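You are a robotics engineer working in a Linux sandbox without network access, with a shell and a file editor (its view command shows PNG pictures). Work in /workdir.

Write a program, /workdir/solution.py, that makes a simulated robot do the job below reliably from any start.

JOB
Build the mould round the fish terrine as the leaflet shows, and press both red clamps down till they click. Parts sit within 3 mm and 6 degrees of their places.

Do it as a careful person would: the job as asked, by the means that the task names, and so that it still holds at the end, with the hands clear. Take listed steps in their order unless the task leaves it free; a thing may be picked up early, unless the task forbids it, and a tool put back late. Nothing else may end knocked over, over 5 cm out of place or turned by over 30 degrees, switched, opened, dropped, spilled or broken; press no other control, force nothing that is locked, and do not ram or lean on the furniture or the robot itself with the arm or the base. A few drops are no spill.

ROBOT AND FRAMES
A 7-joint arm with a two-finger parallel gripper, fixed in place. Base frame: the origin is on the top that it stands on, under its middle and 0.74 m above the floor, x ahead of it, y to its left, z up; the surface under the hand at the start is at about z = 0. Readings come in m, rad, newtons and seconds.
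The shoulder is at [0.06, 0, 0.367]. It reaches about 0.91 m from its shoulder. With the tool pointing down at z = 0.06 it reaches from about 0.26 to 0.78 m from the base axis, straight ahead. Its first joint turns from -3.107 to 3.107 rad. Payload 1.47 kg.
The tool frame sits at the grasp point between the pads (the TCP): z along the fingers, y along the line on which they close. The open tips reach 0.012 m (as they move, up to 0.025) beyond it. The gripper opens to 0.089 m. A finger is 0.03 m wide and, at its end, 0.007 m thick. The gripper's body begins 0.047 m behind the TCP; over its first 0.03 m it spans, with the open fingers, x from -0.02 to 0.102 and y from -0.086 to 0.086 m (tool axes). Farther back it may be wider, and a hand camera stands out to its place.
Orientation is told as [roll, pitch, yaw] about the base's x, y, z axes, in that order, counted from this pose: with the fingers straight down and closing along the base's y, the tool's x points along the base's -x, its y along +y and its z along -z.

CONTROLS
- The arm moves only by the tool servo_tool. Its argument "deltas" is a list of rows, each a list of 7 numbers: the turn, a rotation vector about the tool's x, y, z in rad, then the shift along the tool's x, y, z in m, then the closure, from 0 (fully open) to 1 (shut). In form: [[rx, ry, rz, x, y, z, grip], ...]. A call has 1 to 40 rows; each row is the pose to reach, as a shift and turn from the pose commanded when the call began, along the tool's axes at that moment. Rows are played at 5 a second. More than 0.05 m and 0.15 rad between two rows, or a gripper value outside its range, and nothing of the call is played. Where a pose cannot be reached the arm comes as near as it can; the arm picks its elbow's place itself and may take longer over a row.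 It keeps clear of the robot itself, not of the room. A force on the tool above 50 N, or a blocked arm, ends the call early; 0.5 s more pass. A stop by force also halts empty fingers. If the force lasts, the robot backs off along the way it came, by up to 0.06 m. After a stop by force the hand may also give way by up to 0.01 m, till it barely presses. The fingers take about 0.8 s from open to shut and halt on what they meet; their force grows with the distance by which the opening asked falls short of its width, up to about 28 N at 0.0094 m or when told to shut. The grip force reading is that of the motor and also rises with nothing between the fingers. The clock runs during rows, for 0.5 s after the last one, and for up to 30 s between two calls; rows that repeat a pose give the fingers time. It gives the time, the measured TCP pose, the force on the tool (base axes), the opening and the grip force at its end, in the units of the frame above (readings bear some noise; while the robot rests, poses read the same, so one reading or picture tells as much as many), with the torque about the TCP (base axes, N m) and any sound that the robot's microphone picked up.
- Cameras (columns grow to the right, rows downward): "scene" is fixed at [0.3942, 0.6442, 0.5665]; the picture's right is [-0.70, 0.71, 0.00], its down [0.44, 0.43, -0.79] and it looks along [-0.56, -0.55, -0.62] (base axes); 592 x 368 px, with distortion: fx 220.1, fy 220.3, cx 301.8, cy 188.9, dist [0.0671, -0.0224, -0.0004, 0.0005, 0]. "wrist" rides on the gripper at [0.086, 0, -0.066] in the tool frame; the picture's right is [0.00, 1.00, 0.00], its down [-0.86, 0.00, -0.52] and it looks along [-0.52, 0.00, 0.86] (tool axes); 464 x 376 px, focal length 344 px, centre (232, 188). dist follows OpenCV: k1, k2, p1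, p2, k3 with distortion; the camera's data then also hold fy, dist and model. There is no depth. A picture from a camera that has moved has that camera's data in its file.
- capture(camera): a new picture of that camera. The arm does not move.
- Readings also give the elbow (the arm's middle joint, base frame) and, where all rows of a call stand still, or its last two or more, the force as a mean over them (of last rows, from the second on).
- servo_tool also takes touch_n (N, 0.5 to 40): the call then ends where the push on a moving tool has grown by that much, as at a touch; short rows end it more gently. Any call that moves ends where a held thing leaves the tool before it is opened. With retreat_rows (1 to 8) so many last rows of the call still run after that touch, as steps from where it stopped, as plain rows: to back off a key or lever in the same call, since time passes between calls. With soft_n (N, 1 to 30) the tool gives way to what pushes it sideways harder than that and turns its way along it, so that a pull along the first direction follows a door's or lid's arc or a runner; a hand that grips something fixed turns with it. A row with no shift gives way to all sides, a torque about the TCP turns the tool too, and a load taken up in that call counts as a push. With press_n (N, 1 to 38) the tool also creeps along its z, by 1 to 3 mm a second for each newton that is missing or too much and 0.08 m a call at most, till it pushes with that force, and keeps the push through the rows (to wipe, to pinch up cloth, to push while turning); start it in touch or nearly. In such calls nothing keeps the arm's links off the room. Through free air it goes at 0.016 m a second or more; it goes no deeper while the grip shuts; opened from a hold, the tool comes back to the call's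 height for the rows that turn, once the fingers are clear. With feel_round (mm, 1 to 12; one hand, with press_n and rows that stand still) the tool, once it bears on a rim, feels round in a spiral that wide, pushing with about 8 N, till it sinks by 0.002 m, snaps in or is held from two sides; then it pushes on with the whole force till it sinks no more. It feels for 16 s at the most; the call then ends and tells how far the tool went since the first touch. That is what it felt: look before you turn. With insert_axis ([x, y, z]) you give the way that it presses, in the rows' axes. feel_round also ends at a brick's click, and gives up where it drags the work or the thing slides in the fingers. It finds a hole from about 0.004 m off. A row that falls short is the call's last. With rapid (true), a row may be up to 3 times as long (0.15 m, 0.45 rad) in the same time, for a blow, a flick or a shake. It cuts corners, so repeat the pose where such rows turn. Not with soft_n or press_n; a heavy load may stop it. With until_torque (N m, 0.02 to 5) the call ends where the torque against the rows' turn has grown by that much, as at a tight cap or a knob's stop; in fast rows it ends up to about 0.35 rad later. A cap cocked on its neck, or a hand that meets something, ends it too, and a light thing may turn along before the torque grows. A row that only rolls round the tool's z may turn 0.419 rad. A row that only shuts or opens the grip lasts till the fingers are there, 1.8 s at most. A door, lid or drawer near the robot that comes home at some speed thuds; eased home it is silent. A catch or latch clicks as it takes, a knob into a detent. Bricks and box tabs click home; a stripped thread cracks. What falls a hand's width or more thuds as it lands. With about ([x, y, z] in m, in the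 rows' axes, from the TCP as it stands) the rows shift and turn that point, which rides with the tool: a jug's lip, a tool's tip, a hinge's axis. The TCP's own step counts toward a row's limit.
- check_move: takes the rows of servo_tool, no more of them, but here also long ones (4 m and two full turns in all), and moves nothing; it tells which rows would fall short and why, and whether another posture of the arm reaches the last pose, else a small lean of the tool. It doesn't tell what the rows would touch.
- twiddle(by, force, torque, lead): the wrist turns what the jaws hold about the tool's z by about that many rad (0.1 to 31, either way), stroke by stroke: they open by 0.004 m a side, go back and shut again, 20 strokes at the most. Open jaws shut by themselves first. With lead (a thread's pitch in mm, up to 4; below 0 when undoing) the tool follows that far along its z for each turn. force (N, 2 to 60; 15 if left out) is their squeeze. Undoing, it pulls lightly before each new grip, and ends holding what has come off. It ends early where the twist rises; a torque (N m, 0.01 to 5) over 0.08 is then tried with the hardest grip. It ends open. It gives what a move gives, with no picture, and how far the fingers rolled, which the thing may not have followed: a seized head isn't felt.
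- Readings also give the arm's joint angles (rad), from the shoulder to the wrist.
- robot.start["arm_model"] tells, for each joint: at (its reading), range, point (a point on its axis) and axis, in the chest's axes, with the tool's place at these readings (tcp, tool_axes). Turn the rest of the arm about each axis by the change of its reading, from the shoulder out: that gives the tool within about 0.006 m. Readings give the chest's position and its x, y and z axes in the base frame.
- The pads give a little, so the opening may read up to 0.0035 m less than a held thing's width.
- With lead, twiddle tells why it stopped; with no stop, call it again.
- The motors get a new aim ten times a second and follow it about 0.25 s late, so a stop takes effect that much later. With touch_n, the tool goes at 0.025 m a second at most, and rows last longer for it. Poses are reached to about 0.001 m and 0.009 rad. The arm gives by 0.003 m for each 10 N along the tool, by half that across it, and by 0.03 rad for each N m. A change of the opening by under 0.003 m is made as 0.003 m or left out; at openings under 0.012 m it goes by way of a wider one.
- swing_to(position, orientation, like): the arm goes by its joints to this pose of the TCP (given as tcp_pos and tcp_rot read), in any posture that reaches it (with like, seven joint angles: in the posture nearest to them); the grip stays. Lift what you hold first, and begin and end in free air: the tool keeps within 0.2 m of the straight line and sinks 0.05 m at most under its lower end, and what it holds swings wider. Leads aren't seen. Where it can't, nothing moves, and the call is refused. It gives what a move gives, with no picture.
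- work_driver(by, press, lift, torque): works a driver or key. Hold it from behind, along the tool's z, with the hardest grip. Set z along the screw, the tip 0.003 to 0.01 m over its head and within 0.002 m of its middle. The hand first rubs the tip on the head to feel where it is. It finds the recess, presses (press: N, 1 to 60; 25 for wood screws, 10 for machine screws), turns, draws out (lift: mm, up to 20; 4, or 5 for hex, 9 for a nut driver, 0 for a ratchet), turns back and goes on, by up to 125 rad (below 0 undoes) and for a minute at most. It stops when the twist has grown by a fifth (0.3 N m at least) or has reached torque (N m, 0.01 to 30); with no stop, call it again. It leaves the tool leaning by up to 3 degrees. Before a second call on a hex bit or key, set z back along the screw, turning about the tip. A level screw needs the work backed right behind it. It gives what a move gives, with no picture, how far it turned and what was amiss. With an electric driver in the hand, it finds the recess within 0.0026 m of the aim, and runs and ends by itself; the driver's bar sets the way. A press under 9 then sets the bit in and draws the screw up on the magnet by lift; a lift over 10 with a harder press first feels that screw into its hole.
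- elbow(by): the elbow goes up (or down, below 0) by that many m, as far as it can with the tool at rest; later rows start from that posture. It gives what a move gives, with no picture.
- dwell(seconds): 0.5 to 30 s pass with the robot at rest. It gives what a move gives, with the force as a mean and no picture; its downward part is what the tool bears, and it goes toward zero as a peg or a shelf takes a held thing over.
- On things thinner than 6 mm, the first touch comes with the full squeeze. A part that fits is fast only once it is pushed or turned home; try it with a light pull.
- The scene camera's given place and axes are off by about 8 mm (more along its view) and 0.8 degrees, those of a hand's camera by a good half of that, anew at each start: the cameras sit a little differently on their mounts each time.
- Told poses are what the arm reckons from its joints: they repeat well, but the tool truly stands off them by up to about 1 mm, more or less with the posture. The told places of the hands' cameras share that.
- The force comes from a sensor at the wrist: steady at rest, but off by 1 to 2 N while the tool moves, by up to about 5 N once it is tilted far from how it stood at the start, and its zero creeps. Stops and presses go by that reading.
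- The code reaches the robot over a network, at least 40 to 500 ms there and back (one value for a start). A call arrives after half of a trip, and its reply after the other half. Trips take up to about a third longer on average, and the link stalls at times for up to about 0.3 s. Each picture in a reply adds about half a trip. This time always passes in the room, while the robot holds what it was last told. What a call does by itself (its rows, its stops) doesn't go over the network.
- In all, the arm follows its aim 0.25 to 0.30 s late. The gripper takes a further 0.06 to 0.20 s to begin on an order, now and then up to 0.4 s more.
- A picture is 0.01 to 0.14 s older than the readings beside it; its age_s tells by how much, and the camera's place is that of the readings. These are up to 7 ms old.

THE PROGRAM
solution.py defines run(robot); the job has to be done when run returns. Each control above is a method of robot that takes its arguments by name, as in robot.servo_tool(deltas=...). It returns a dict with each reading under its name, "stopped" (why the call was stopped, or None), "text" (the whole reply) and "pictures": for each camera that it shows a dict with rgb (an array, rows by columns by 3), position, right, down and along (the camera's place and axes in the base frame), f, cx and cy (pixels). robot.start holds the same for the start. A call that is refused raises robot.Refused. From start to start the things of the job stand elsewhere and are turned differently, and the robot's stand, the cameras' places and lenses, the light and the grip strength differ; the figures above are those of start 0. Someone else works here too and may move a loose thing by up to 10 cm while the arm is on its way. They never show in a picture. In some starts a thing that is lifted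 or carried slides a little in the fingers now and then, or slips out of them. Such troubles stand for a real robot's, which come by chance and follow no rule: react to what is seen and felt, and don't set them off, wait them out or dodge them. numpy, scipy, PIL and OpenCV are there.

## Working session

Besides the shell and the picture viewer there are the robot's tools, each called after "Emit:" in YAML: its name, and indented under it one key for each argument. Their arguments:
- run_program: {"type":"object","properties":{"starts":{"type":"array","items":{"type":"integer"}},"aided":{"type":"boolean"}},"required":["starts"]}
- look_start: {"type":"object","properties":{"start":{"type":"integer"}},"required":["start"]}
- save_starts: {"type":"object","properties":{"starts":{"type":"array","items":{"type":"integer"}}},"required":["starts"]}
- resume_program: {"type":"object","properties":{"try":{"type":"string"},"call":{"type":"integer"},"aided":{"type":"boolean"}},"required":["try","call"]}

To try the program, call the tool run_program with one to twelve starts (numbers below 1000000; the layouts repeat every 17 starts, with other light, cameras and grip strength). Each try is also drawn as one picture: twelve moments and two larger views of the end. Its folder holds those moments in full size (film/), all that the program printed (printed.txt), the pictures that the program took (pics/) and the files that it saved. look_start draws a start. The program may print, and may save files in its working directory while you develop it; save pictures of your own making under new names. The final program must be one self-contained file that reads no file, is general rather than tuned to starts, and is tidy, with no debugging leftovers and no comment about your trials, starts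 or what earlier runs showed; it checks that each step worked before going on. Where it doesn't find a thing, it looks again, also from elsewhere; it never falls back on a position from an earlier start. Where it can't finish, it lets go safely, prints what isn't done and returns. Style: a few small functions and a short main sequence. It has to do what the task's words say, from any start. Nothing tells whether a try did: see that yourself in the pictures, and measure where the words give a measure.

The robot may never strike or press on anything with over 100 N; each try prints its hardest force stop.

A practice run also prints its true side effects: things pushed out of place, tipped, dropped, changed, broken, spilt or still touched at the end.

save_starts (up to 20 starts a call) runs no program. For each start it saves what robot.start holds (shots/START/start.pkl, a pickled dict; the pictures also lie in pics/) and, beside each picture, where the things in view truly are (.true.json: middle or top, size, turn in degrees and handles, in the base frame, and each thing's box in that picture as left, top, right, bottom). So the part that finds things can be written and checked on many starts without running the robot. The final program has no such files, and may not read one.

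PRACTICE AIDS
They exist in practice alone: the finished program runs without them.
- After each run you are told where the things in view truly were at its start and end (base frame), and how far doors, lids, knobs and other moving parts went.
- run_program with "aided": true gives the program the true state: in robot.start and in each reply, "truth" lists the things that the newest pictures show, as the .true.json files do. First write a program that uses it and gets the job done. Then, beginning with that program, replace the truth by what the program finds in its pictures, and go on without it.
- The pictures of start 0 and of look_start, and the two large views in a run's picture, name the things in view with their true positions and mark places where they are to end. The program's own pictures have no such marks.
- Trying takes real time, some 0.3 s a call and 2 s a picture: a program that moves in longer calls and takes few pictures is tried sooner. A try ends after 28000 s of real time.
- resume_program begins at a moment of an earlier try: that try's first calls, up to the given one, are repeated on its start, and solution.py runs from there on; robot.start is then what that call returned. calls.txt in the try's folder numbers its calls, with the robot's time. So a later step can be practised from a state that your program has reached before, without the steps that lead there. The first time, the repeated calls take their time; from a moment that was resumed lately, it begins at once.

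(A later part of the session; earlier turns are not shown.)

```bash
cd /workdir && cat dev/p3_job.py
```

```text
# ---------------------------------------------------------------- the parts and how to hold them

REST = 0.004                                            # floor of the tray and of the drainer
CARRY = 0.135                                           # underside of a part on its way
ALOFT = 0.3                                             # the empty hand on its way
CLAMP_TOP = 0.111                                       # a clamp standing in its sockets, before the click
MOST_ROLL = 0.8                                         # of the hand, taking a part that leans
CROSSWISE, REVERSED = turn(z=np.pi / 2), turn(z=np.pi)
LEDGE = shift(0, 0.072, REST)                           # the outer holders, in the drainer's frame
HOLDERS = np.array([(side * x, row + y, 0.02) for side, x, row, y
                    in product((-1, 1), (0.036, 0.05, 0.064), (-0.072, 0, 0.072), (-0.007, 0.007))])


@dataclass
class Grip:
    tips: np.ndarray            # between the finger tips, in the part's frame: z toward the hand, y across
    width: float                # what lies between the pads
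    wide: float                 # opening with which the fingers come in round it
    squeeze: float = 0.0        # opening asked for to hold it
    stance: str = "standing"    # of the part that it is for; else "leaning" or "lying"

    def grasp(self, flip=0.0, lean=0.0):
        """The tool's pose in the part's frame, leaning about the middle of the pads' touch."""
        return (self.tips @ shift(z=0.01) @ turn(z=flip) @ turn(y=lean)
                @ DOWN @ shift(z=0.01 - tip_reach(self.width)))

    def room(self, tool):
        """Boxes round the hand and round the fingers, open and shut."""
        return [(tool @ shift(0.04, 0, -0.135), np.array([0.16, 0.18, 0.2])),
                *finger_covers(tool, self.wide), *finger_covers(tool, self.width)]

    def above(self, floor, tool):
        """The tool's pose, raised until the fingers keep clear of a floor."""
        reach = max(abs(tool[2, :3]) @ (0.015, gap / 2 + 0.007, tip_reach(gap)) for gap in (self.wide, self.width))
        return at_height(tool, max(tool[2, 3], floor + reach))


@dataclass
class Part:
    shape: Shape
    seats: list                 # its places, in the base's frame
    grip: Grip
    clear: float                # height over its seat down to which nothing is in its way
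    play: float                 # how far from its seat it may end
    touch: float = 3.0          # force at which lowering it stops
    lead_in: float = 0.004      # from this far above its goal it finds its seat by itself
    slack: tuple = ()           # how it can slide in the fingers (three shifts, three turns)
    span: float = 0.0           # lying flat, it is taken across so much of its height
    floor: float = 0.0          # in the mould, the finger tips stay above this
    leans: tuple = (4, 4)       # what it costs to lean the hand back, and forward so that it sees less of the part


PARTS = [
    Part(TERRINE, [shift(z=0.026)], Grip(shift(z=0.016), width=0.053, wide=0.066, squeeze=0.0503),
         clear=0.025, play=0.0018, lead_in=0.006, slack=(0.015, 0.001, 0.035, 0, 0.5, 0)),
    Part(LONG_PLATE, [shift(0, y, 0.016) for y in (0.0313, -0.0313)],
         Grip(shift(z=0.046), width=0.004, wide=0.03), clear=0.078, play=0.002, span=0.066, floor=0.0775),
    Part(END_PLATE, [shift(x, 0, 0.016) @ CROSSWISE for x in (0.084, -0.084)],
         Grip(shift(z=0.042), width=0.004, wide=0.03),
         clear=0.085, play=0.003, touch=5, lead_in=0.008, span=0.066, floor=0.0775),
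    Part(BOARD, [shift(z=0.076)], Grip(shift(z=0.016) @ CROSSWISE, width=0.024, wide=0.045),
         clear=0.025, play=0.0025, slack=(0.001, 0.0005, 0.008, 0.1, 0, 0.15), leans=(8, 8)),
    Part(CLAMP, [shift(x, 0, 0.018) @ CROSSWISE for x in (0.05, -0.05)],
         Grip(shift(z=0.072), width=0.014, wide=0.04), clear=0.03, play=0.003, touch=8, lead_in=0.007,
         slack=(0, 0.001, 0.022, 0, 0, 0), span=0.022, floor=0.0915, leans=(4, 14)),
]


class Mishap(Trouble):
    """A part was missed or has left the fingers; it can be looked for and taken again."""


def eased(pose):
    """The pose, drawn toward the distance from the shoulder at which the arm moves freely."""
    out = pose[:2, 3] - (0.06, 0)
    return shift(*out / norm(out) * np.clip(np.clip(norm(out), 0.3, 0.6) - norm(out), -0.12, 0.12)) @ pose


def level(pose):
    return shift(*pose[:3, 3]) @ turn(z=heading(pose))


def roll_of(pose):
    return np.arctan2(pose[2, 1], pose[2, 2])


def facing(pose, like):
    """The same pose of a symmetric part, turned end for end if that is nearer to the other."""
    return pose if pose[:3, 0] @ like[:3, 0] > 0 else pose @ REVERSED


def squared(shape, grip, pose):
    """The pose to which the closing fingers bring a part that rocks on its feet or leans far over."""
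    roll = roll_of(pose)
    if grip.stance == "leaning":
        return shape.moved(pose, turn(x=min(0, MOST_ROLL - roll)))
    return pose @ turn(x=-roll) if abs(roll) < 0.15 else pose


def caution(pose):
    """Options for moving near a part: by touch, where it has fallen among other things."""
    return {} if abs(roll_of(pose)) < 0.3 else {"touch_n": 10}


def lookouts(tool):
    """Poses on the way to a grasp: one aloft, and two from which the camera sees the part's two sides."""
    tool = tool @ turn(x=-np.arctan(tool[2, 1] / tool[2, 2]))
    place, lean = shift(*tool[:3, 3]), max(0, tool[2, 0])
    return [eased(at_height(tool, ALOFT))] + [
        place @ turn(z=angle) @ inv(place) @ tool @ shift(0.035, -0.2 * angle * lean, -0.115) for angle in (-0.5, 0.5)]


# ---------------------------------------------------------------- the job

class Bench:
    """The arm, and what it knows of the things in front of it."""

    def __init__(self, robot):
        self.robot, self.arm = robot, Arm(robot)
        self.mount = np.eye(4)
        self.base = self.tray = self.drainer = None
        self.loose, self.built = [], []                 # (shape, pose) and (shape, seat)
        self.snags = []                                 # points at which the fingers met something
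        self.doubts = 0                                 # how often the base seemed moved and was not
        self.pulled = False                             # whether the tray has been drawn back
        self.taken_at = None                            # the tool's pose where it took what it holds

    # looking

    def things(self):
        return self.loose + [(shape, self.base @ seat) for shape, seat in self.built]

    def in_mould(self, pose):
        return all(abs((inv(self.base) @ pose)[:2, 3]) < BASE.half[:2])

    def covers(self, *more):
        return [box for shape, pose in [*self.things(), *more] for box in shape.covers(pose)]

    def look(self):
        picture = self.robot.capture(camera="wrist")["pictures"]["wrist"]
        return View(picture, finger_covers(self.arm.pose, self.arm.reply["opening"])).set_up(self.mount, self.covers())

    def look_down(self, pose, z, angle):
        """Looks from above a place, with the hand turned by an angle from facing away from the arm."""
        x, y = pose[:2, 3]
        self.arm.swing(shift(x, y, z) @ turn(z=np.arctan2(y, x - 0.06) + np.pi + angle) @ DOWN)
        return self.look()

    def look_round(self, pose):
        self.rise()
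        return [self.look_down(eased(pose), 0.37, angle) for angle in np.linspace(-2.6, 2.6, 6)]

    def seek(self, shape, near, radius, views=None, height=REST, fallen=False):
        """Finds a thing in these views, else looks round for it, also from other places."""
        for angle, wider in ((0, 1), (0.4, 1.6), (-0.4, 1.6)):
            views = views or self.look_round(turn(z=angle) @ near)
            views = [view.set_up(self.mount, self.covers()) for view in views]
            needed = shape.sure if fallen else 0.25
            searches = [(guesses(views, shape, near, wider * radius, [shift(z=height)]), LEVEL, needed)]
            if fallen:
                searches.append((guesses(views, shape, near, wider * radius, tumbled(shape)), FALLEN, needed))
            pose, views = find(views, shape, *searches), None
            if pose is not None:
                return pose
        raise Trouble(f"the {shape.name} is not to be seen")

    def calibrate(self):
        """Finds the base and, by it, the camera's true place on its mount; gives views round the base."""
        views = self.look_round(self.arm.pose)
        self.base = self.seek(BARE_BASE, self.arm.pose, 0.55, views, height=0)
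        around = self.look_round(self.base)
        self.base = self.seek(BARE_BASE, self.base, 0.12, around, height=0)
        views += around + [self.look_down(eased(turn(z=angle / 10) @ self.base), 0.23, angle)
                           for angle in (1.6, 0.8, 0, -0.8, -1.6)]
        for _ in range(4):
            views = [view.set_up(self.mount) for view in views]
            self.base, change = refine(views, BARE_BASE, self.base, 2 * LEVEL, [0.006] * 3 + [0.01] * 3)
            self.mount = self.mount @ change
        return around

    def survey(self):
        """Finds the base and the loose parts."""
        views = self.calibrate()
        for shape in (TERRINE, BOARD, CLAMP, CLAMP):
            self.loose.append((shape, self.seek(shape, self.base, 0.5, views)))
        self.tray = self.seek(TRAY, self.loose[1][1], 0.06, views, height=0)
        drainer = self.seek(DRAINER, self.base, 0.5, views, height=0)
        views = self.look_round(drainer)
        for shape in (END_PLATE, END_PLATE, LONG_PLATE, LONG_PLATE):
            self.loose.append((shape, self.seek(shape, drainer, 0.11, views)))
        side = sum((inv(drainer) @ pose)[1, 3] for _, pose in self.loose[-2:])
        self.drainer = drainer if side > 0 else drainer @ REVERSED

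    def track_racks(self):
        """Measures the tray and the drainer anew."""
        self.tray = self.seek(TRAY, self.tray, 0.12, height=0)
        self.drainer = facing(self.seek(DRAINER, self.drainer, 0.12, height=0), self.drainer)

    def track_base(self, views, *more):
        """Measures the base anew, which also takes out the error of the arm's posture; False if it has gone."""
        views = [view.set_up(self.mount, self.covers(*more)) for view in views]
        if agreement(views, BASE, self.base)[1] <= 30:
            return True
        nearby = scatter(BASE, self.base[None], (0.008, 0.008, 0, 0, 0, 0.02), 1000)
        poses = np.array([refine(views, BASE, guess, LEVEL / 3)[0]
                          for guess in (self.base, nearby[agreement(views, BASE, nearby)[0].argmax()])])
        shares = agreement(views, BASE, poses)[0] - (0, 0.08)
        if shares.max() > 0.48:
            self.base = poses[shares.argmax()]
        return shares.max() > 0.48

    def watch_base(self, views, *more):
        """Tracks the base while a part is set in; breaks off if it has gone, unless that has proved wrong before."""
        if not self.track_base(views, *more) and self.doubts < 2:
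            self.doubts += 1
            raise Mishap("the base is not where it was")

    def locate_base(self):
        """Looks round at the base; if it has been moved, finds it by what lies uppermost on it."""
        views = self.look_round(self.base)
        if not self.track_base(views):
            built, self.built = self.built, []
            shape, seat = [(BARE_BASE, shift()), *(thing for thing in built if thing[0] in (TERRINE, BOARD))][-1]
            self.base = facing(self.seek(shape, self.base, 0.15, views, seat[2, 3]) @ inv(seat), self.base)
            self.built, self.doubts = built, 0
            self.track_base(views)

    def examine(self, shape, guess, tool, height):
        """Measures a part from both sides; gives its pose (None if it isn't there) and the views."""
        views = []
        for lookout in lookouts(tool)[1:]:
            self.arm.move(lookout, **caution(guess))
            if not views:
                self.arm.jaws(FULL_OPENING)
            views.append(self.look())
        nearby = scatter(shape, guess[None], ASKEW * (5, 5, 1, 1, 1, 3), 5000)
        return find(views, shape, ([at_height(level(guess), height)], LEVEL / 2, 0.33), ([guess], ASKEW / 2, 0.33),
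                    (nearby, ASKEW, shape.sure + 0.06)), views

    def in_hand(self, view, part, grasp):
        """The pose of the part that the fingers hold."""
        meant, slack = self.arm.pose @ inv(grasp), np.array(part.slack)
        if not part.slack:
            return meant
        slack[3] += np.clip(400 * (self.arm.reply["opening"] - part.grip.width - 0.0002), 0, 0.6)    # corner to corner
        slid = scatter(part.shape, meant[None], slack, 6000)
        slid = slid[(slid @ part.shape.head)[:, 2, 3] < (meant @ part.shape.head)[2, 3] + 0.003]
        pose = find([view.set_up(self.mount)], part.shape,
                    ([meant], np.minimum(slack, ASKEW / 10), 0.25), (slid, slack / 6, 0.25))
        return meant if pose is None else pose

    # planning

    def crowding(self, boxes):
        """How many points of other things lie in these boxes."""
        things = [*self.things(), (BARE_BASE, self.base), (TRAY, self.tray), (DRAINER, self.drainer)]
        points = np.vstack([apply(pose, shape.edges[:, :3]) for shape, pose in things]
                           + [apply(self.drainer, HOLDERS)] + self.snags)
        return sum((abs(apply(inv(pose), points)) < size / 2 + 0.001).all(1).sum() for pose, size in boxes)

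    def propped(self, shape):
        """Where a part lies with its top raised on the drainer's holders, for a finger to get under it."""
        return self.drainer @ LEDGE @ shift(0, -0.009, 0.019 + shape.half[1]) @ turn(x=1.36) @ inv(shape.head)

    def grip_for(self, part, pose):
        """The grip that suits the way a part stands, leans or lies, where the fingers have most room."""
        roll, top = abs(roll_of(pose)), part.shape.half[2]
        if roll < 0.3 and not self.snags or not part.span:
            return part.grip
        leaning = Grip(shift(z=top - 0.016), part.grip.width, part.grip.width + 0.016, stance="leaning")
        if norm((pose - self.propped(part.shape))[:3, 3]) < 0.02 and (pose @ part.shape.head)[2, 3] > 0.019:
            return leaning
        across = shift(0, -0.005, top - part.span / 2) @ turn(x=-np.pi / 2)
        lying = Grip(across, part.span, part.span + 0.01, stance="lying")
        kinds = [part.grip] if roll < 0.3 else [leaning] if roll < 0.7 else [leaning, lying] if roll < 1.1 else [lying]
        grips = [replace(grip, tips=shift(x=along * part.shape.half[0]) @ grip.tips)
                 for along in (0, 0.3, -0.3, 0.6, -0.6) for grip in kinds]
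        return min(grips, key=lambda grip: self.crowding(grip.room(squared(part.shape, grip, pose) @ grip.grasp())))

    def ways(self, part, grip, pose, goals):
        """Ways to hold a part and move it to a goal, the easiest for the arm first: (joints, grasp, goal)."""
< truncated lines 284-300 >
...plans]
        for joints, _, tool in sorted(plans, key=lambda plan: plan[1]):
            if self.arm.swing(eased(at_height(tool, ALOFT)), joints) and self.arm.move(shift(z=height) @ tool):
                return tool
            self.rise()
        raise Trouble("a place is out of reach")

    def rise(self):
        """Lifts the empty hand clear of everything."""
        if self.arm.aim[2, 3] < 0.17:
            self.arm.move(at_height(self.arm.aim, 0.17))
        if self.arm.aim[2, 3] < ALOFT - 0.01:
            self.arm.move(eased(at_height(self.arm.aim, ALOFT)))

    def pull_tray(self, terrine, tool):
        """Draws the tray away from the robot's stand until the hand has room at the terrine."""
        tray = self.seek(TRAY, self.tray, 0.12, height=0)
        tray = tray if (inv(tray) @ terrine)[1, 3] < 0 else tray @ REVERSED
        away = tray[:3, 1]
        need = next((d for d in np.arange(0.005, 0.04, 0.005) if self.arm.reaches(shift(*d * away) @ tool)), 0.04)
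        pull = shift(*(need + 0.004) * away)
        side = np.sign((inv(tray) @ self.base)[0, 3])
        self.arm.jaws(0.024)
        rim = self.hover([tray @ shift(0.123 * side, 0.03, 0.007 + tip_reach(0)) @ turn(z=angle) @ DOWN
                          for angle in (np.pi / 2, -np.pi / 2)], 0.12)
        if not (self.arm.move(shift(z=0.02) @ rim) and self.arm.move(rim, touch_n=5)):
            raise Mishap("the tray's rim is out of reach")
        if self.arm.jaws(0) > 0.001:
            self.arm.move(pull @ rim, speed=0.02)
            self.loose = [(shape, pull @ pose if shape in (BOARD, CLAMP) else pose) for shape, pose in self.loose]
        self.arm.jaws(0.02)
        return pull @ terrine

    def reach_for(self, part, pose, ways):
        """Swings above a part for the first way that leaves the hand room, gripping higher if need be."""
        for up in np.arange(0, part.shape.half[2] - part.grip.tips[2, 3] - 0.014, 0.005):
            for joints, grasp, goal in ways[:6]:
                tool = shift(z=up) @ pose @ grasp
                if self.arm.reaches(tool) and self.arm.swing(lookouts(tool)[0], joints):
                    return inv(pose) @ tool, goal
        raise Trouble(f"the {part.shape.name} is out of reach")

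    def approach(self, part, guess, seat):
        """Brings the open hand up to a part; gives the part's pose, the grip, the grasp and where it is to go."""
        shape, tracked = part.shape, False
        for _ in range(6):
            self.rise()
            self.arm.jaws(part.grip.wide)
            guess = guess if roll_of(guess) > -0.3 else guess @ REVERSED
            if roll_of(guess) > 0.3 and not tracked:
                self.track_racks()
                tracked = True
            grip = self.grip_for(part, guess)
            held = squared(shape, grip, guess)
            goals = [self.propped(shape)] if grip.stance == "lying" else [self.base @ seat, self.base @ seat @ REVERSED]
            ways = self.ways(part, grip, held, goals)
            if shape is TERRINE and not self.pulled and not self.arm.reaches(held @ ways[0][1]):
                self.pulled, guess = True, self.pull_tray(guess, held @ ways[0][1])
                continue
            grasp, goal = self.reach_for(part, held, ways)
            pose, views = self.examine(shape, guess, held @ grasp, seat[2, 3] if self.in_mould(guess) else REST)
            if pose is None:
                guess = self.seek(shape, guess, 0.2, fallen=True)
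                continue
            if self.in_mould(pose):
                self.track_base(views, (shape, pose))
            step, guess = offset(guess, pose), pose
            if norm(step[:3]) < 0.02 and norm(step[3:]) < 0.3:
                self.arm.jaws(grip.wide)
                for back in (0.1, 0.05):
                    self.arm.move(squared(shape, grip, pose) @ grasp @ shift(z=-back), **caution(pose))
                views.append(self.look())
                if fit(views[-1:], shape, [pose], LEVEL / 6)[1] > 0.12:
                    give = LEVEL if grip.stance == "standing" else ASKEW
                    return refine(views, shape, pose, give / 3)[0], grip, grasp, goal
        raise Trouble(f"the {shape.name} does not stay where it was seen")

    def carry(self, part, tool, **options):
        """Moves with a part in the fingers; False if something ended the move early."""
        arrived = self.arm.move(tool, **options)
        if self.arm.reply["opening"] < part.grip.squeeze + 0.001 or "left the tool" in str(self.arm.reply["stopped"]):
            self.taken_at = None
            raise Mishap(f"the {part.shape.name} slipped out")
        return arrived

    def drag(self, part, pose, tool):
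        """Slides a part that lies flat toward more room, with the closed finger tips on it."""
        space = np.array([2 * part.shape.half[0] + 0.01, 0.08, part.shape.half[2] + 0.05])
        steps = [shift(0.03 * np.cos(a), 0.03 * np.sin(a)) for a in np.arange(8) * np.pi / 4]
        step = min(steps, key=lambda step: self.crowding([(step @ pose @ part.shape.middle, space)]))
        self.arm.jaws(0)
        self.arm.move(tool @ shift(z=-0.035))
        self.arm.move(tool, touch_n=2)
        self.arm.move(step @ self.arm.aim, speed=0.02, press_n=2)
        return step @ pose

    def pick(self, part, found, grip, grasp):
        """Takes a part and lifts it straight up; gives the grasp as it came about."""
        pose = squared(part.shape, grip, found)
        floor = {"standing": part.floor * self.in_mould(pose), "leaning": 0.008, "lying": 0}[grip.stance]
        tool = grip.above(floor, pose @ grasp)
        if not self.arm.move(tool, touch_n=4):
            if norm((self.arm.pose - tool)[:3, 3]) > 0.005:
                self.snags += [box[:3, 3] for box, _ in finger_covers(self.arm.pose, grip.wide)[:2]]
                self.arm.move(tool @ shift(z=-0.06))
                raise Mishap(f"the fingers met something at the {part.shape.name}")
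            tool = self.arm.pose @ shift(z=-0.001)
            self.arm.move(tool)
        opening = self.arm.jaws(grip.squeeze)
        if opening < grip.squeeze + 0.001 or not -0.0035 < opening - grip.width < 0.01:
            raise Mishap(f"the fingers missed the {part.shape.name}")
        self.arm.clicks = [click for click in self.arm.clicks if norm((click - tool)[:2, 3]) > 0.045]
        self.taken_at, grasp = tool, grasp @ shift(*offset(pose @ grasp, tool)[:3] * (1, 0, 1))
        if grip.stance == "leaning":                    # it rises about its lower edge
            pose = found @ turn(x=roll_of(pose) - roll_of(found))
            self.taken_at = pose @ grasp
            self.carry(part, self.taken_at, speed=0.04)
        self.carry(part, at_height(pose, CARRY) @ grasp, speed=0.06)
        self.carry(part, eased(at_height(pose, CARRY)) @ grasp)
        return grasp

    def haul(self, part, goal, grasp):
        """Brings the held part above its goal: straight, or by the joints where the arm can't follow that way."""
        tool = at_height(goal, CARRY) @ grasp
        if not self.carry(part, tool):
            aloft = eased(at_height(tool, ALOFT + 0.05))
            self.carry(part, eased(at_height(self.arm.aim, ALOFT + 0.05)))
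            self.arm.swing(aloft, self.arm.model.plan([aloft, tool, goal @ grasp], self.arm.joints)[0])
            self.carry(part, tool)
            if norm((self.arm.pose - tool)[:3, 3]) > 0.03:
                raise Trouble(f"the place for the {part.shape.name} is out of reach")

    def park(self, part, goal, grasp):
        """Lays a part that lay flat on the drainer's holders."""
        self.haul(part, goal, grasp)
        self.carry(part, shift(z=0.035) @ goal @ grasp)
        self.carry(part, shift(z=-0.003) @ goal @ grasp, touch_n=3)
        self.release()
        return goal

    def align(self, part, seat, grasp):
        """Measures the held part and the base; gives the tool's goal and how far the part hangs below it."""
        view, middle = self.look(), part.shape.middle
        meant, held = self.arm.pose @ inv(grasp), self.in_hand(view, part, grasp)
        self.watch_base([view], (part.shape, held))
        slide = offset(meant @ middle, held @ middle)
        swing = slide[4] - np.clip(slide[4], -0.1, 0.1)
        slide[4] -= swing
        return self.base @ seat @ middle @ inv(nudge(slide)) @ inv(middle) @ grasp, abs(swing) * part.shape.half[0]

    def put(self, part, seat, grasp):
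        """Lowers the held part into its seat by touch and lets go; tries a little aside if it is blocked."""
        self.haul(part, self.base @ seat, grasp)
        if part.shape is TERRINE:                       # from straight above, it hides the base
            sides = [self.arm.aim @ shift(y=y) for y in (-0.07, 0.07)]
            self.carry(part, min(sides, key=lambda tool: abs(norm(tool[:2, 3]) - 0.45)))
        goal, droop = self.align(part, seat, grasp)
        self.carry(part, at_height(goal, self.arm.aim[2, 3]))
        for x, y in ((0, 0), (0, 0), (0, 1), (0, -1), (1, 0), (-1, 0)):
            self.carry(part, shift(z=part.clear + droop) @ goal)
            goal, droop = self.align(part, seat, grasp)
            goal = shift(*(self.base @ seat)[:3, :3] @ (0.002 * x, 0.0015 * y, 0)) @ goal
            self.carry(part, shift(z=part.clear + droop) @ goal)
            deepest = at_height(goal, min(goal[2, 3], (self.base @ seat @ grasp)[2, 3]) - 0.004)
            self.carry(part, part.grip.above(part.floor, deepest), touch_n=part.touch)
            if self.arm.pose[2, 3] < part.grip.above(part.floor, goal)[2, 3] + droop + part.lead_in:
                return self.release()
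        raise Mishap(f"the {part.shape.name} did not go in")

    def release(self):
        self.taken_at = None
        self.arm.jaws(self.arm.reply["opening"] + 0.012)
        self.arm.move(self.arm.aim @ shift(z=-0.06))

    def put_back(self):
        """Sets whatever the hand holds down where it was taken."""
        if self.taken_at is not None:
            above = shift(z=CARRY) @ self.taken_at
            self.arm.move(at_height(self.arm.aim, above[2, 3]))
            self.arm.move(above)
            self.arm.move(self.taken_at, touch_n=3)
            self.release()

    def sits(self, part, seat, pose):
        """Whether a part at this pose is in its place."""
        shape = part.shape
        miss = abs(offset(facing(self.base @ seat, pose) @ shape.middle, pose @ shape.middle))
        aside = np.hypot(miss[0], miss[1] + miss[5] * shape.half[0] / 4)
        return aside < part.play and miss[2] < 0.003 and max(miss[3:]) < 0.08

    def seated(self, part, seat, grasp):
        """Looks at a part just set down; gives its pose and whether it sits in its place."""
        pose, views = self.examine(part.shape, self.base @ seat, self.base @ seat @ grasp, seat[2, 3])
        if pose is None:
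            return self.base @ seat, False
        self.watch_base(views, (part.shape, pose))
        return pose, self.sits(part, seat, pose)

    def choose(self, shape):
        """Takes a part off the list of loose ones: first one in the mould, then one that stands, then the outer."""
        ranks = [(self.in_mould(pose), pose[2, 2] > 0.9, -norm((pose - self.drainer @ LEDGE)[:2, 3]), k)
                 for k, (other, pose) in enumerate(self.loose) if other is shape]
        return self.loose.pop(max(ranks)[-1])[1]

    def advance(self, part, seat, may_drag):
        """Takes a loose part one stage on toward its seat; gives its pose if it isn't there yet."""
        guess = self.choose(part.shape)
        pose, grip, grasp, goal = self.approach(part, guess, seat)
        if grip.stance == "lying":
            if may_drag and self.crowding(grip.room(pose @ grasp)):
                return self.drag(part, pose, pose @ shift(x=-grip.tips[0, 3]) @ grasp)
            return self.park(part, goal, self.pick(part, pose, grip, grasp))
        seat = facing(seat, inv(self.base) @ goal)
        if not (self.sits(part, seat, guess) and self.sits(part, seat, pose)):
            grasp = self.pick(part, pose, grip, grasp)
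            self.put(part, seat, grasp)
            pose, sits = self.seated(part, seat, grasp)
            if not sits:
                return pose
        self.built.append((part.shape, seat))
        return None

    def install(self, part, seat):
        """Brings a loose part to its seat, anew after a slip or if it ends out of place."""
        self.snags, self.doubts = [], 0
        for attempt in range(14):
            try:
                pose = self.advance(part, seat, may_drag=attempt % 3 < 2)
            except Mishap as mishap:
                print(f"{mishap}; trying again")
                self.put_back()
                self.arm.jaws(min(FULL_OPENING, max(self.arm.reply["opening"] + 0.01, part.grip.wide)))
                near = self.arm.pose
                self.locate_base()
                pose = self.seek(part.shape, near, 0.2, fallen=True)
            if pose is None:
                return
            self.loose.append((part.shape, pose))
        raise Trouble(f"the {part.shape.name} does not come to sit in its place")

    def clicked(self, seat):
        return any(abs((inv(self.base @ seat) @ tool)[1, 3]) < 0.015 for tool in self.arm.clicks)

    def press(self, seat):
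        """Presses a clamp down with the closed fingers; whether it has clicked."""
        self.locate_base()
        self.arm.jaws(0)
        bar = at_height(self.base @ seat, CLAMP_TOP + tip_reach(0))
        top = self.hover([bar @ turn(z=k * np.pi / 2) @ DOWN for k in range(4)], 0.05)
        self.arm.move(shift(z=0.008) @ top)
        self.arm.move(shift(z=-0.004) @ top, touch_n=3)
        for newtons in (10, 18, 18, 24, 24, 30, 30):
            self.arm.push(newtons, top)
            if newtons > 10 and self.clicked(seat):
                break
        self.arm.move(shift(z=0.06) @ top)
        return self.clicked(seat)

    def fasten(self, part, seat):
        """Presses a clamp home; if it doesn't click, sees that it stands in its sockets and presses again."""
        for _ in range(3):
            if self.press(seat):
                return
            self.built = [(shape, other) for shape, other in self.built if norm((other - seat)[:3, 3]) > 0.001]
            self.loose.append((part.shape, self.base @ seat))
            self.install(part, seat)
        raise Trouble("a clamp does not click")


def run(robot):
    bench = Bench(robot)
    steps = [(bench.install, part, seat) for part in PARTS for seat in part.seats]
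    steps += [(bench.fasten, part, seat) for _, part, seat in steps if part.shape is CLAMP]
    try:
        bench.survey()
        while steps:
            step, part, seat = steps[0]
            step(part, seat)
            steps.pop(0)
    except (Trouble, robot.Refused) as trouble:
        print(f"Stopped: {trouble}. Not done:", ", ".join(f"{s.__name__} {p.shape.name}" for s, p, _ in steps))
        bench.put_back()
    bench.rise()
```

```bash
cd /workdir && sed -n 276,304p dev/p3_job.py; cat dev/build.sh; cat dev/sum.sh; cat dev/dbg.py
```

```text
        lying = Grip(across, part.span, part.span + 0.01, stance="lying")
        kinds = [part.grip] if roll < 0.3 else [leaning] if roll < 0.7 else [leaning, lying] if roll < 1.1 else [lying]
        grips = [replace(grip, tips=shift(x=along * part.shape.half[0]) @ grip.tips)
                 for along in (0, 0.3, -0.3, 0.6, -0.6) for grip in kinds]
        return min(grips, key=lambda grip: self.crowding(grip.room(squared(part.shape, grip, pose) @ grip.grasp())))

    def ways(self, part, grip, pose, goals):
        """Ways to hold a part and move it to a goal, the easiest for the arm first: (joints, grasp, goal)."""
        ways, lifted = [], at_height(pose, CARRY)
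        for flip, lean, goal in product((0, np.pi), (0, -0.15, 0.15, -0.3, 0.3), goals):
            grasp = grip.grasp(flip, lean)
            if len(goals) == 1 or norm(offset(level(pose), goal)[3:]) < 2.4:
                path = [p @ grasp for p in (lifted, pose, lifted, eased(lifted), at_height(goal, CARRY), goal)]
                joints, cost = self.arm.model.plan(lookouts(pose @ grasp) + path, self.arm.joints)
                cost += (8 if grip.stance == "lying" else part.leans[lean > 0]) * abs(lean)
                cost += min(3, self.crowding(grip.room(pose @ grasp)))
                ways.append((cost, joints, grasp, goal))
        return [way[1:] for way in sorted(ways, key=lambda way: way[0])]

    # moving

    def hover(self, tools, height):
        """Brings the hand to a height over whichever of these poses is easiest for the arm, and gives that pose."""
        plans = [(*self.arm.model.plan([eased(at_height(tool, ALOFT)), tool], self.arm.joints), tool) for tool in tools]
        plans += [(self.arm.joints, cost + 100, tool) for _, cost, tool in plans]
        for joints, _, tool in sorted(plans, key=lambda plan: plan[1]):
            if self.arm.swing(eased(at_height(tool, ALOFT)), joints) and self.arm.move(shift(z=height) @ tool):
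                return tool
            self.rise()
cd /workdir; cat dev/p1_arm.py dev/p2_eye.py dev/p3_job.py > solution.py
[ "$1" = final ] || cat dev/dbg.py >> solution.py
python -c "import solution"
# anomalies in the logs of a run
for d in /workdir/runs/$1_*; do echo "== $(basename $d) $(tail -1 $d/log.txt | cut -d' ' -f1) touches $(grep -c "move .*touch_n" $d/log.txt) snaps $(grep -c "push.*snap" $d/log.txt)"; grep -E "PRINT|!!|PROPPED|PULLED|move False (\{\}|\{'speed)" $d/log.txt | cut -c1-${2:-150}; done


# ---- dev hooks
import pickle, builtins, time
np.set_printoptions(precision=4, suppress=True, linewidth=170)
NAMES = {"mould base": "mould base", "terrine": "fish terrine", "long plate": "long side plate", "end plate": "end plate",
         "pressing board": "pressing board", "clamp": "bridge clamp", "tray": "terrine tray", "drainer": "plate drainer"}
LOG, STATE = [], dict(n=0, tag="survey", truth=[], bench=None, calls=0)
def log(*a):
    LOG.append(f"[{STATE['n']}|{STATE['bench'].arm.reply['t']:.0f}s] " + " ".join(map(str, a)))
    open("log.txt", "w").write("\n".join(LOG) + "\n")
def print(*a):
    log("PRINT", *a); builtins.print(*a)
def vs_truth(shape, pose):
    ts = [t for t in STATE["truth"] if t["name"] == NAMES[shape.name] and "size" in t]
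    if pose is None or not ts: return None
    c = apply(pose, np.array([[0, 0, (ts[0]["size"][2]) / 2]]))[0]
    t = min(ts, key=lambda t: norm(t["centre"] - c))
    return f"""err {(1e3 * pose[:3, :3].T @ (c - t["centre"])).round(1)} {(np.degrees(heading(pose)) - t["yaw"] - 90 * (shape is CLAMP) + 90) % 180 - 90:.1f} tilt {np.degrees(np.arccos(min(1, pose[2, 2]))):.1f}/{t["tilt"]}"""
def wrap(cls, name, after=None, before=None):
    f = getattr(cls, name)
    def g(self, *a, **k):
        if before: before(self, *a, **k)
        r = f(self, *a, **k)
        if after: after(r, self, *a, **k)
        return r
    setattr(cls, name, g)
def look(self):
    o = self.robot.capture(camera="wrist"); STATE["n"] += 1
    STATE["truth"] = o.get("truth") or []
    pickle.dump(dict(pic=o["pictures"]["wrist"], truth=STATE["truth"], tool=self.arm.pose, opening=self.arm.reply["opening"], mount=self.mount, base=self.base,
                     things=[(s.name, p) for s, p in self.things()]), open(f"{STATE['n']:02d}_{STATE['tag']}.pkl", "wb"))
    return View(o["pictures"]["wrist"], finger_covers(self.arm.pose, self.arm.reply["opening"])).set_up(self.mount, self.covers())
Bench.look = look
_fit = fit
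def fit(views, shape, poses, give):
    r = _fit(views, shape, poses, give); log("    fit", shape.name, len(views), round(r[1], 2), r[0][:3, 3], round(heading(r[0]), 3), round(np.arccos(min(1, r[0][2, 2])), 3)); return r
tag = lambda t: (lambda self, part, *a, **k: STATE.update(tag=part.shape.name.split()[0].replace("pressing", "board") + "_" + t))
wrap(Bench, "__init__", lambda r, self, *a: STATE.update(bench=self))
wrap(Bench, "survey", lambda r, self: log("mount", offset(np.eye(4), self.mount), "base", self.base[:2, 3], round(heading(self.base), 3)))
wrap(Bench, "approach", lambda r, self, part, *a: log("approach", part.shape.name, vs_truth(part.shape, r[0]), r[1].stance, r[1].tips[:3, 3], "tool z", (r[0] @ r[2])[:3, 2].round(2), self.arm.joints.round(1)), tag("find"))
wrap(Bench, "pick", lambda r, self, part, *a: log("picked", self.arm.reply["opening"], self.arm.reply["contact_force"]))
wrap(Bench, "park", lambda r, self, part, *a: log("PROPPED", part.shape.name))
wrap(Bench, "seek", lambda r, self, shape, *a, **k: log("seek", shape.name, vs_truth(shape, r)))
wrap(Arm, "jaws", lambda r, self, o: o == 0 and log("  shut", r, self.reply["contact_force"]))
wrap(Bench, "put", lambda r, self, part, *a: log("put"), tag("put"))
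wrap(Bench, "in_hand", lambda r, self, v, part, grasp: log("  in hand", offset(self.arm.pose @ inv(grasp), r), vs_truth(part.shape, r)))
wrap(Bench, "track_base", lambda r, self, *a: log("  base" if r else "!! BASE DOUBT", vs_truth(BASE, self.base)))
wrap(Bench, "seated", lambda r, self, part, seat, g: log("SEATED" if r[1] else "!! NOT SEATED", part.shape.name, offset(self.base @ seat, r[0]), vs_truth(part.shape, r[0])), tag("check"))
wrap(Bench, "locate_base", lambda r, self: log("located base", vs_truth(BASE, self.base)))
wrap(Bench, "pull_tray", lambda r, self, t, *a: log("PULLED", r[:2, 3] - t[:2, 3]))
wrap(Arm, "move", lambda r, self, pose, **k: (not r or "touch_n" in k or "press_n" in k) and log("  move", r, k, (self.pose[:3, 3] - pose[:3, 3]), self.reply["opening"], str(self.reply["stopped"])[11:50], self.reply.get("heard")))
wrap(Arm, "swing", lambda r, self, pose, *a: r or log("  !! swing failed", pose[:3, 3]))
wrap(Arm, "push", lambda r, self, n, o: log("  push", n, round(self.pose[2, 3] - 0.0245, 4), self.reply.get('heard'), (self.pose - o)[:2, 3], self.reply["contact_force"]))
_plan = Kinematics.plan
_ways = Bench.ways
def ways(self, *a):
    costs = []
    Kinematics.plan = lambda *b: (lambda r: (costs.append(r[1]), r)[1])(_plan(*b))
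    t = time.process_time(); r = _ways(self, *a); Kinematics.plan = _plan
    log("  ways", np.sort(costs)[:3].round(1), round(time.process_time() - t, 1)); return r
Bench.ways = ways
wrap(Bench, "drag", lambda r, self, part, pose, tool: log("!! DRAGGED", (r - pose)[:2, 3]))
_note = Arm.note
def note(self, reply):
    if STATE["bench"] and "above 50" in str(reply.get("stopped")): log("!! FORCE", reply["stopped"][:80])
    return _note(self, reply)
Arm.note = note
```

```bash
cd /workdir && sh dev/build.sh && awk 'length>120' dev/p1_arm.py dev/p2_eye.py dev/p3_job.py; wc -l solution.py; ls runs | tail -3
```

```text
1146 solution.py
044_start83
044_start84
045_start83
```

Emit:
run_program:
  starts: [66,83,54,57,85,86]
  aided: true

```text
start 66: the program ran to its end; ended at 1170 s after 654 calls; force stops 0; side effects: none; picture: runs/046_start66/film.png
truly, at the start (base frame, m): mould base middle [0.287, -0.016, 0.016], turned 126.0 degrees; long side plate middle [0.535, 0.087, 0.037], turned -136.0 degrees; end plate middle [0.528, 0.179, 0.037], turned -136.0 degrees; long side plate middle [0.585, 0.035, 0.037], turned -136.0 degrees; end plate middle [0.444, 0.098, 0.037], turned -136.0 degrees; fish terrine middle [0.13, -0.187, 0.029], turned -135.0 degrees; pressing board middle [0.184, -0.241, 0.022], turned -135.0 degrees; bridge clamp middle [0.227, -0.284, 0.051], turned -45.0 degrees; bridge clamp middle [0.264, -0.321, 0.051], turned -45.0 degrees; terrine mould leaflet middle [0.551, -0.251, 0.133], turned -134.0 degrees; terrine tray middle [0.192, -0.249, 0.009], turned -135.0 degrees; plate drainer middle [0.535, 0.087, 0.01], turned -136.0 degrees
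truly, at the end (base frame, m): mould base middle [0.287, -0.016, 0.016], turned 126.0 degrees; long side plate middle [0.312, 0.002, 0.049], turned 126.0 degrees; end plate middle [0.237, 0.052, 0.049], turned -144.0 degrees; long side plate middle [0.262, -0.035, 0.049], turned 126.0 degrees; end plate middle [0.337, -0.084, 0.049], turned -144.0 degrees; pressing board middle [0.287, -0.016, 0.094], turned -54.0 degrees; bridge clamp middle [0.257, 0.024, 0.063], turned -54.0 degrees; bridge clamp middle [0.316, -0.056, 0.063], turned -54.0 degrees; terrine mould leaflet middle [0.551, -0.251, 0.133], turned -134.0 degrees; plate drainer middle [0.535, 0.087, 0.01], turned -136.0 degrees; terrine tray middle [0.192, -0.249, 0.009], turned -135.0 degrees
the base is not where it was; trying again
the base is not where it was; trying again
the clamp did not go in; trying again
the clamp did not go in; trying again

start 83: the program ran to its end; ended at 1507 s after 712 calls; force stops 0; side effects: none; picture: runs/046_start83/film.png
truly, at the start (base frame, m): mould base middle [0.287, -0.016, 0.016], turned 126.0 degrees; long side plate middle [0.535, 0.087, 0.037], turned -136.0 degrees; end plate middle [0.528, 0.179, 0.037], turned -136.0 degrees; long side plate middle [0.585, 0.035, 0.037], turned -136.0 degrees; end plate middle [0.444, 0.098, 0.037], turned -136.0 degrees; fish terrine middle [0.13, -0.187, 0.029], turned -135.0 degrees; pressing board middle [0.184, -0.241, 0.022], turned -135.0 degrees; bridge clamp middle [0.227, -0.284, 0.051], turned -45.0 degrees; bridge clamp middle [0.264, -0.321, 0.051], turned -45.0 degrees; terrine mould leaflet middle [0.551, -0.251, 0.133], turned -134.0 degrees; terrine tray middle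 [0.192, -0.249, 0.009], turned -135.0 degrees
truly, at the end (base frame, m): mould base middle [0.287, -0.016, 0.016], turned 126.0 degrees; long side plate middle [0.312, 0.003, 0.049], turned 126.0 degrees; end plate middle [0.237, 0.052, 0.049], turned 36.0 degrees; long side plate middle [0.262, -0.034, 0.049], turned 126.0 degrees; end plate middle [0.337, -0.083, 0.049], turned 37.0 degrees; pressing board middle [0.288, -0.017, 0.094], turned -54.0 degrees; bridge clamp middle [0.257, 0.024, 0.063], turned -54.0 degrees; bridge clamp middle [0.316, -0.056, 0.063], turned -54.0 degrees; terrine mould leaflet middle [0.551, -0.251, 0.133], turned -134.0 degrees; plate drainer middle [0.524, 0.099, 0.01], turned -136.0 degrees; terrine tray middle [0.192, -0.249, 0.009], turned -135.0 degrees
the end plate slipped out; trying again
the end plate slipped out; trying again
the end plate slipped out; trying again

start 54: the program ran to its end; ended at 773 s after 387 calls; force stops 0; side effects: none; picture: runs/046_start54/film.png
truly, at the start (base frame, m): mould base middle [0.213, 0.364, 0.016], turned 157.0 degrees; long side plate middle [0.259, 0.627, 0.037], turned -101.0 degrees; end plate middle [0.199, 0.697, 0.037], turned -101.0 degrees; long side plate middle [0.33, 0.613, 0.037], turned -101.0 degrees; end plate middle [0.178, 0.583, 0.037], turned -101.0 degrees; fish terrine middle [0.172, 0.107, 0.029], turned -89.0 degrees; pressing board middle [0.248, 0.108, 0.022], turned -89.0 degrees; bridge clamp middle [0.309, 0.109, 0.051], turned 1.0 degrees; bridge clamp middle [0.361, 0.109, 0.051], turned 1.0 degrees; plate drainer middle [0.259, 0.627, 0.01], turned -101.0 degrees
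truly, at the end (base frame, m): mould base middle [0.213, 0.364, 0.016], turned 157.0 degrees; long side plate middle [0.225, 0.393, 0.049], turned -23.0 degrees; end plate middle [0.29, 0.331, 0.049], turned -114.0 degrees; long side plate middle [0.201, 0.336, 0.049], turned -23.0 degrees; end plate middle [0.136, 0.398, 0.049], turned -113.0 degrees; pressing board middle [0.214, 0.365, 0.094], turned 157.0 degrees; bridge clamp middle [0.167, 0.384, 0.063], turned -23.0 degrees; bridge clamp middle [0.259, 0.344, 0.063], turned -23.0 degrees; terrine mould leaflet middle [0.533, 0.289, 0.133], turned -89.0 degrees; terrine tray middle [0.303, 0.108, 0.009], turned -90.0 degrees; plate drainer middle [0.259, 0.627, 0.01], turned -101.0 degrees

start 57: the program ran to its end; ended at 629 s after 371 calls; force stops 0; side effects: none; picture: runs/046_start57/film.png
truly, at the start (base frame, m): mould base middle [0.384, -0.005, 0.016], turned -13.0 degrees; long side plate middle [0.602, 0.157, 0.037], turned -131.0 degrees; end plate middle [0.586, 0.248, 0.037], turned -131.0 degrees; long side plate middle [0.656, 0.109, 0.037], turned -131.0 degrees; end plate middle [0.51, 0.16, 0.037], turned -131.0 degrees; fish terrine middle [0.158, -0.156, 0.029], turned -133.0 degrees; pressing board middle [0.213, -0.208, 0.022], turned -133.0 degrees; bridge clamp middle [0.257, -0.251, 0.051], turned -43.0 degrees; bridge clamp middle [0.295, -0.286, 0.051], turned -43.0 degrees; terrine tray middle [0.221, -0.216, 0.009], turned -133.0 degrees; terrine mould leaflet middle [0.607, -0.202, 0.133], turned -132.0 degrees
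truly, at the end (base frame, m): mould base middle [0.384, -0.005, 0.016], turned -13.0 degrees; long side plate middle [0.391, 0.025, 0.049], turned 167.0 degrees; end plate middle [0.466, -0.023, 0.049], turned -103.0 degrees; long side plate middle [0.377, -0.035, 0.049], turned 167.0 degrees; end plate middle [0.302, 0.013, 0.049], turned -103.0 degrees; fish terrine middle [0.384, -0.005, 0.051], turned -13.0 degrees; pressing board middle [0.384, -0.005, 0.094], turned -12.0 degrees; bridge clamp middle [0.433, -0.016, 0.063], turned -13.0 degrees; bridge clamp middle [0.335, 0.006, 0.063], turned -13.0 degrees; terrine mould leaflet middle [0.608, -0.202, 0.133], turned -132.0 degrees; plate drainer middle [0.602, 0.157, 0.01], turned -131.0 degrees; terrine tray middle [0.25, -0.247, 0.009], turned -134.0 degrees

start 85: the program ran to its end; ended at 744 s after 340 calls; force stops 0; side effects: none; picture: runs/046_start85/film.png
truly, at the start (base frame, m): mould base middle [0.338, -0.028, 0.016], turned -141.0 degrees; long side plate middle [0.549, 0.131, 0.037], turned -135.0 degrees; end plate middle [0.538, 0.223, 0.037], turned -135.0 degrees; long side plate middle [0.6, 0.08, 0.037], turned -135.0 degrees; end plate middle [0.457, 0.141, 0.037], turned -135.0 degrees; fish terrine middle [0.124, -0.194, 0.029], turned -135.0 degrees; pressing board middle [0.178, -0.248, 0.022], turned -135.0 degrees; bridge clamp middle [0.221, -0.292, 0.051], turned -45.0 degrees; bridge clamp middle [0.258, -0.328, 0.051], turned -45.0 degrees; plate drainer middle [0.549, 0.131, 0.01], turned -135.0 degrees
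truly, at the end (base frame, m): mould base middle [0.338, -0.028, 0.016], turned -141.0 degrees; long side plate middle [0.358, -0.052, 0.049], turned -142.0 degrees; end plate middle [0.272, -0.08, 0.049], turned 129.0 degrees; long side plate middle [0.319, -0.003, 0.049], turned -141.0 degrees; end plate middle [0.405, 0.025, 0.049], turned 129.0 degrees; fish terrine middle [0.339, -0.028, 0.051], turned -141.0 degrees; pressing board middle [0.339, -0.028, 0.094], turned -141.0 degrees; bridge clamp middle [0.377, 0.003, 0.063], turned 39.0 degrees; bridge clamp middle [0.299, -0.059, 0.063], turned 39.0 degrees; terrine mould leaflet middle [0.549, -0.272, 0.133], turned -135.0 degrees; terrine tray middle [0.186, -0.257, 0.009], turned -135.0 degrees; plate drainer middle [0.548, 0.131, 0.01], turned -135.0 degrees

start 86: the program ran to its end; ended at 880 s after 417 calls; force stops 0; side effects: none; picture: runs/046_start86/film.png
truly, at the start (base frame, m): mould base middle [0.396, -0.205, 0.016], turned -94.0 degrees; long side plate middle [0.654, -0.333, 0.037], turned 174.0 degrees; end plate middle [0.72, -0.268, 0.037], turned 174.0 degrees; long side plate middle [0.646, -0.404, 0.037], turned 174.0 degrees; end plate middle [0.604, -0.255, 0.037], turned 174.0 degrees; fish terrine middle [0.15, -0.225, 0.029], turned 180.0 degrees; pressing board middle [0.15, -0.301, 0.022], turned 180.0 degrees; bridge clamp middle [0.15, -0.363, 0.051], turned -90.0 degrees; bridge clamp middle [0.15, -0.415, 0.051], turned -90.0 degrees; terrine mould leaflet middle [0.413, -0.584, 0.133], turned 179.0 degrees; terrine tray middle [0.15, -0.313, 0.009], turned 180.0 degrees; plate drainer middle [0.654, -0.333, 0.01], turned 174.0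 degrees
truly, at the end (base frame, m): mould base middle [0.396, -0.205, 0.016], turned -94.0 degrees; long side plate middle [0.427, -0.207, 0.049], turned 86.0 degrees; end plate middle [0.39, -0.289, 0.049], turned 176.0 degrees; long side plate middle [0.366, -0.203, 0.049], turned -94.0 degrees; end plate middle [0.403, -0.121, 0.049], turned 176.0 degrees; pressing board middle [0.396, -0.206, 0.094], turned -94.0 degrees; bridge clamp middle [0.392, -0.255, 0.063], turned -94.0 degrees; bridge clamp middle [0.4, -0.155, 0.063], turned -94.0 degrees; terrine tray middle [0.15, -0.313, 0.009], turned 180.0 degrees; terrine mould leaflet middle [0.413, -0.584, 0.133], turned 179.0 degrees; plate drainer middle [0.654, -0.333, 0.01], turned 174.0 degrees
the terrine slipped out; trying again
```

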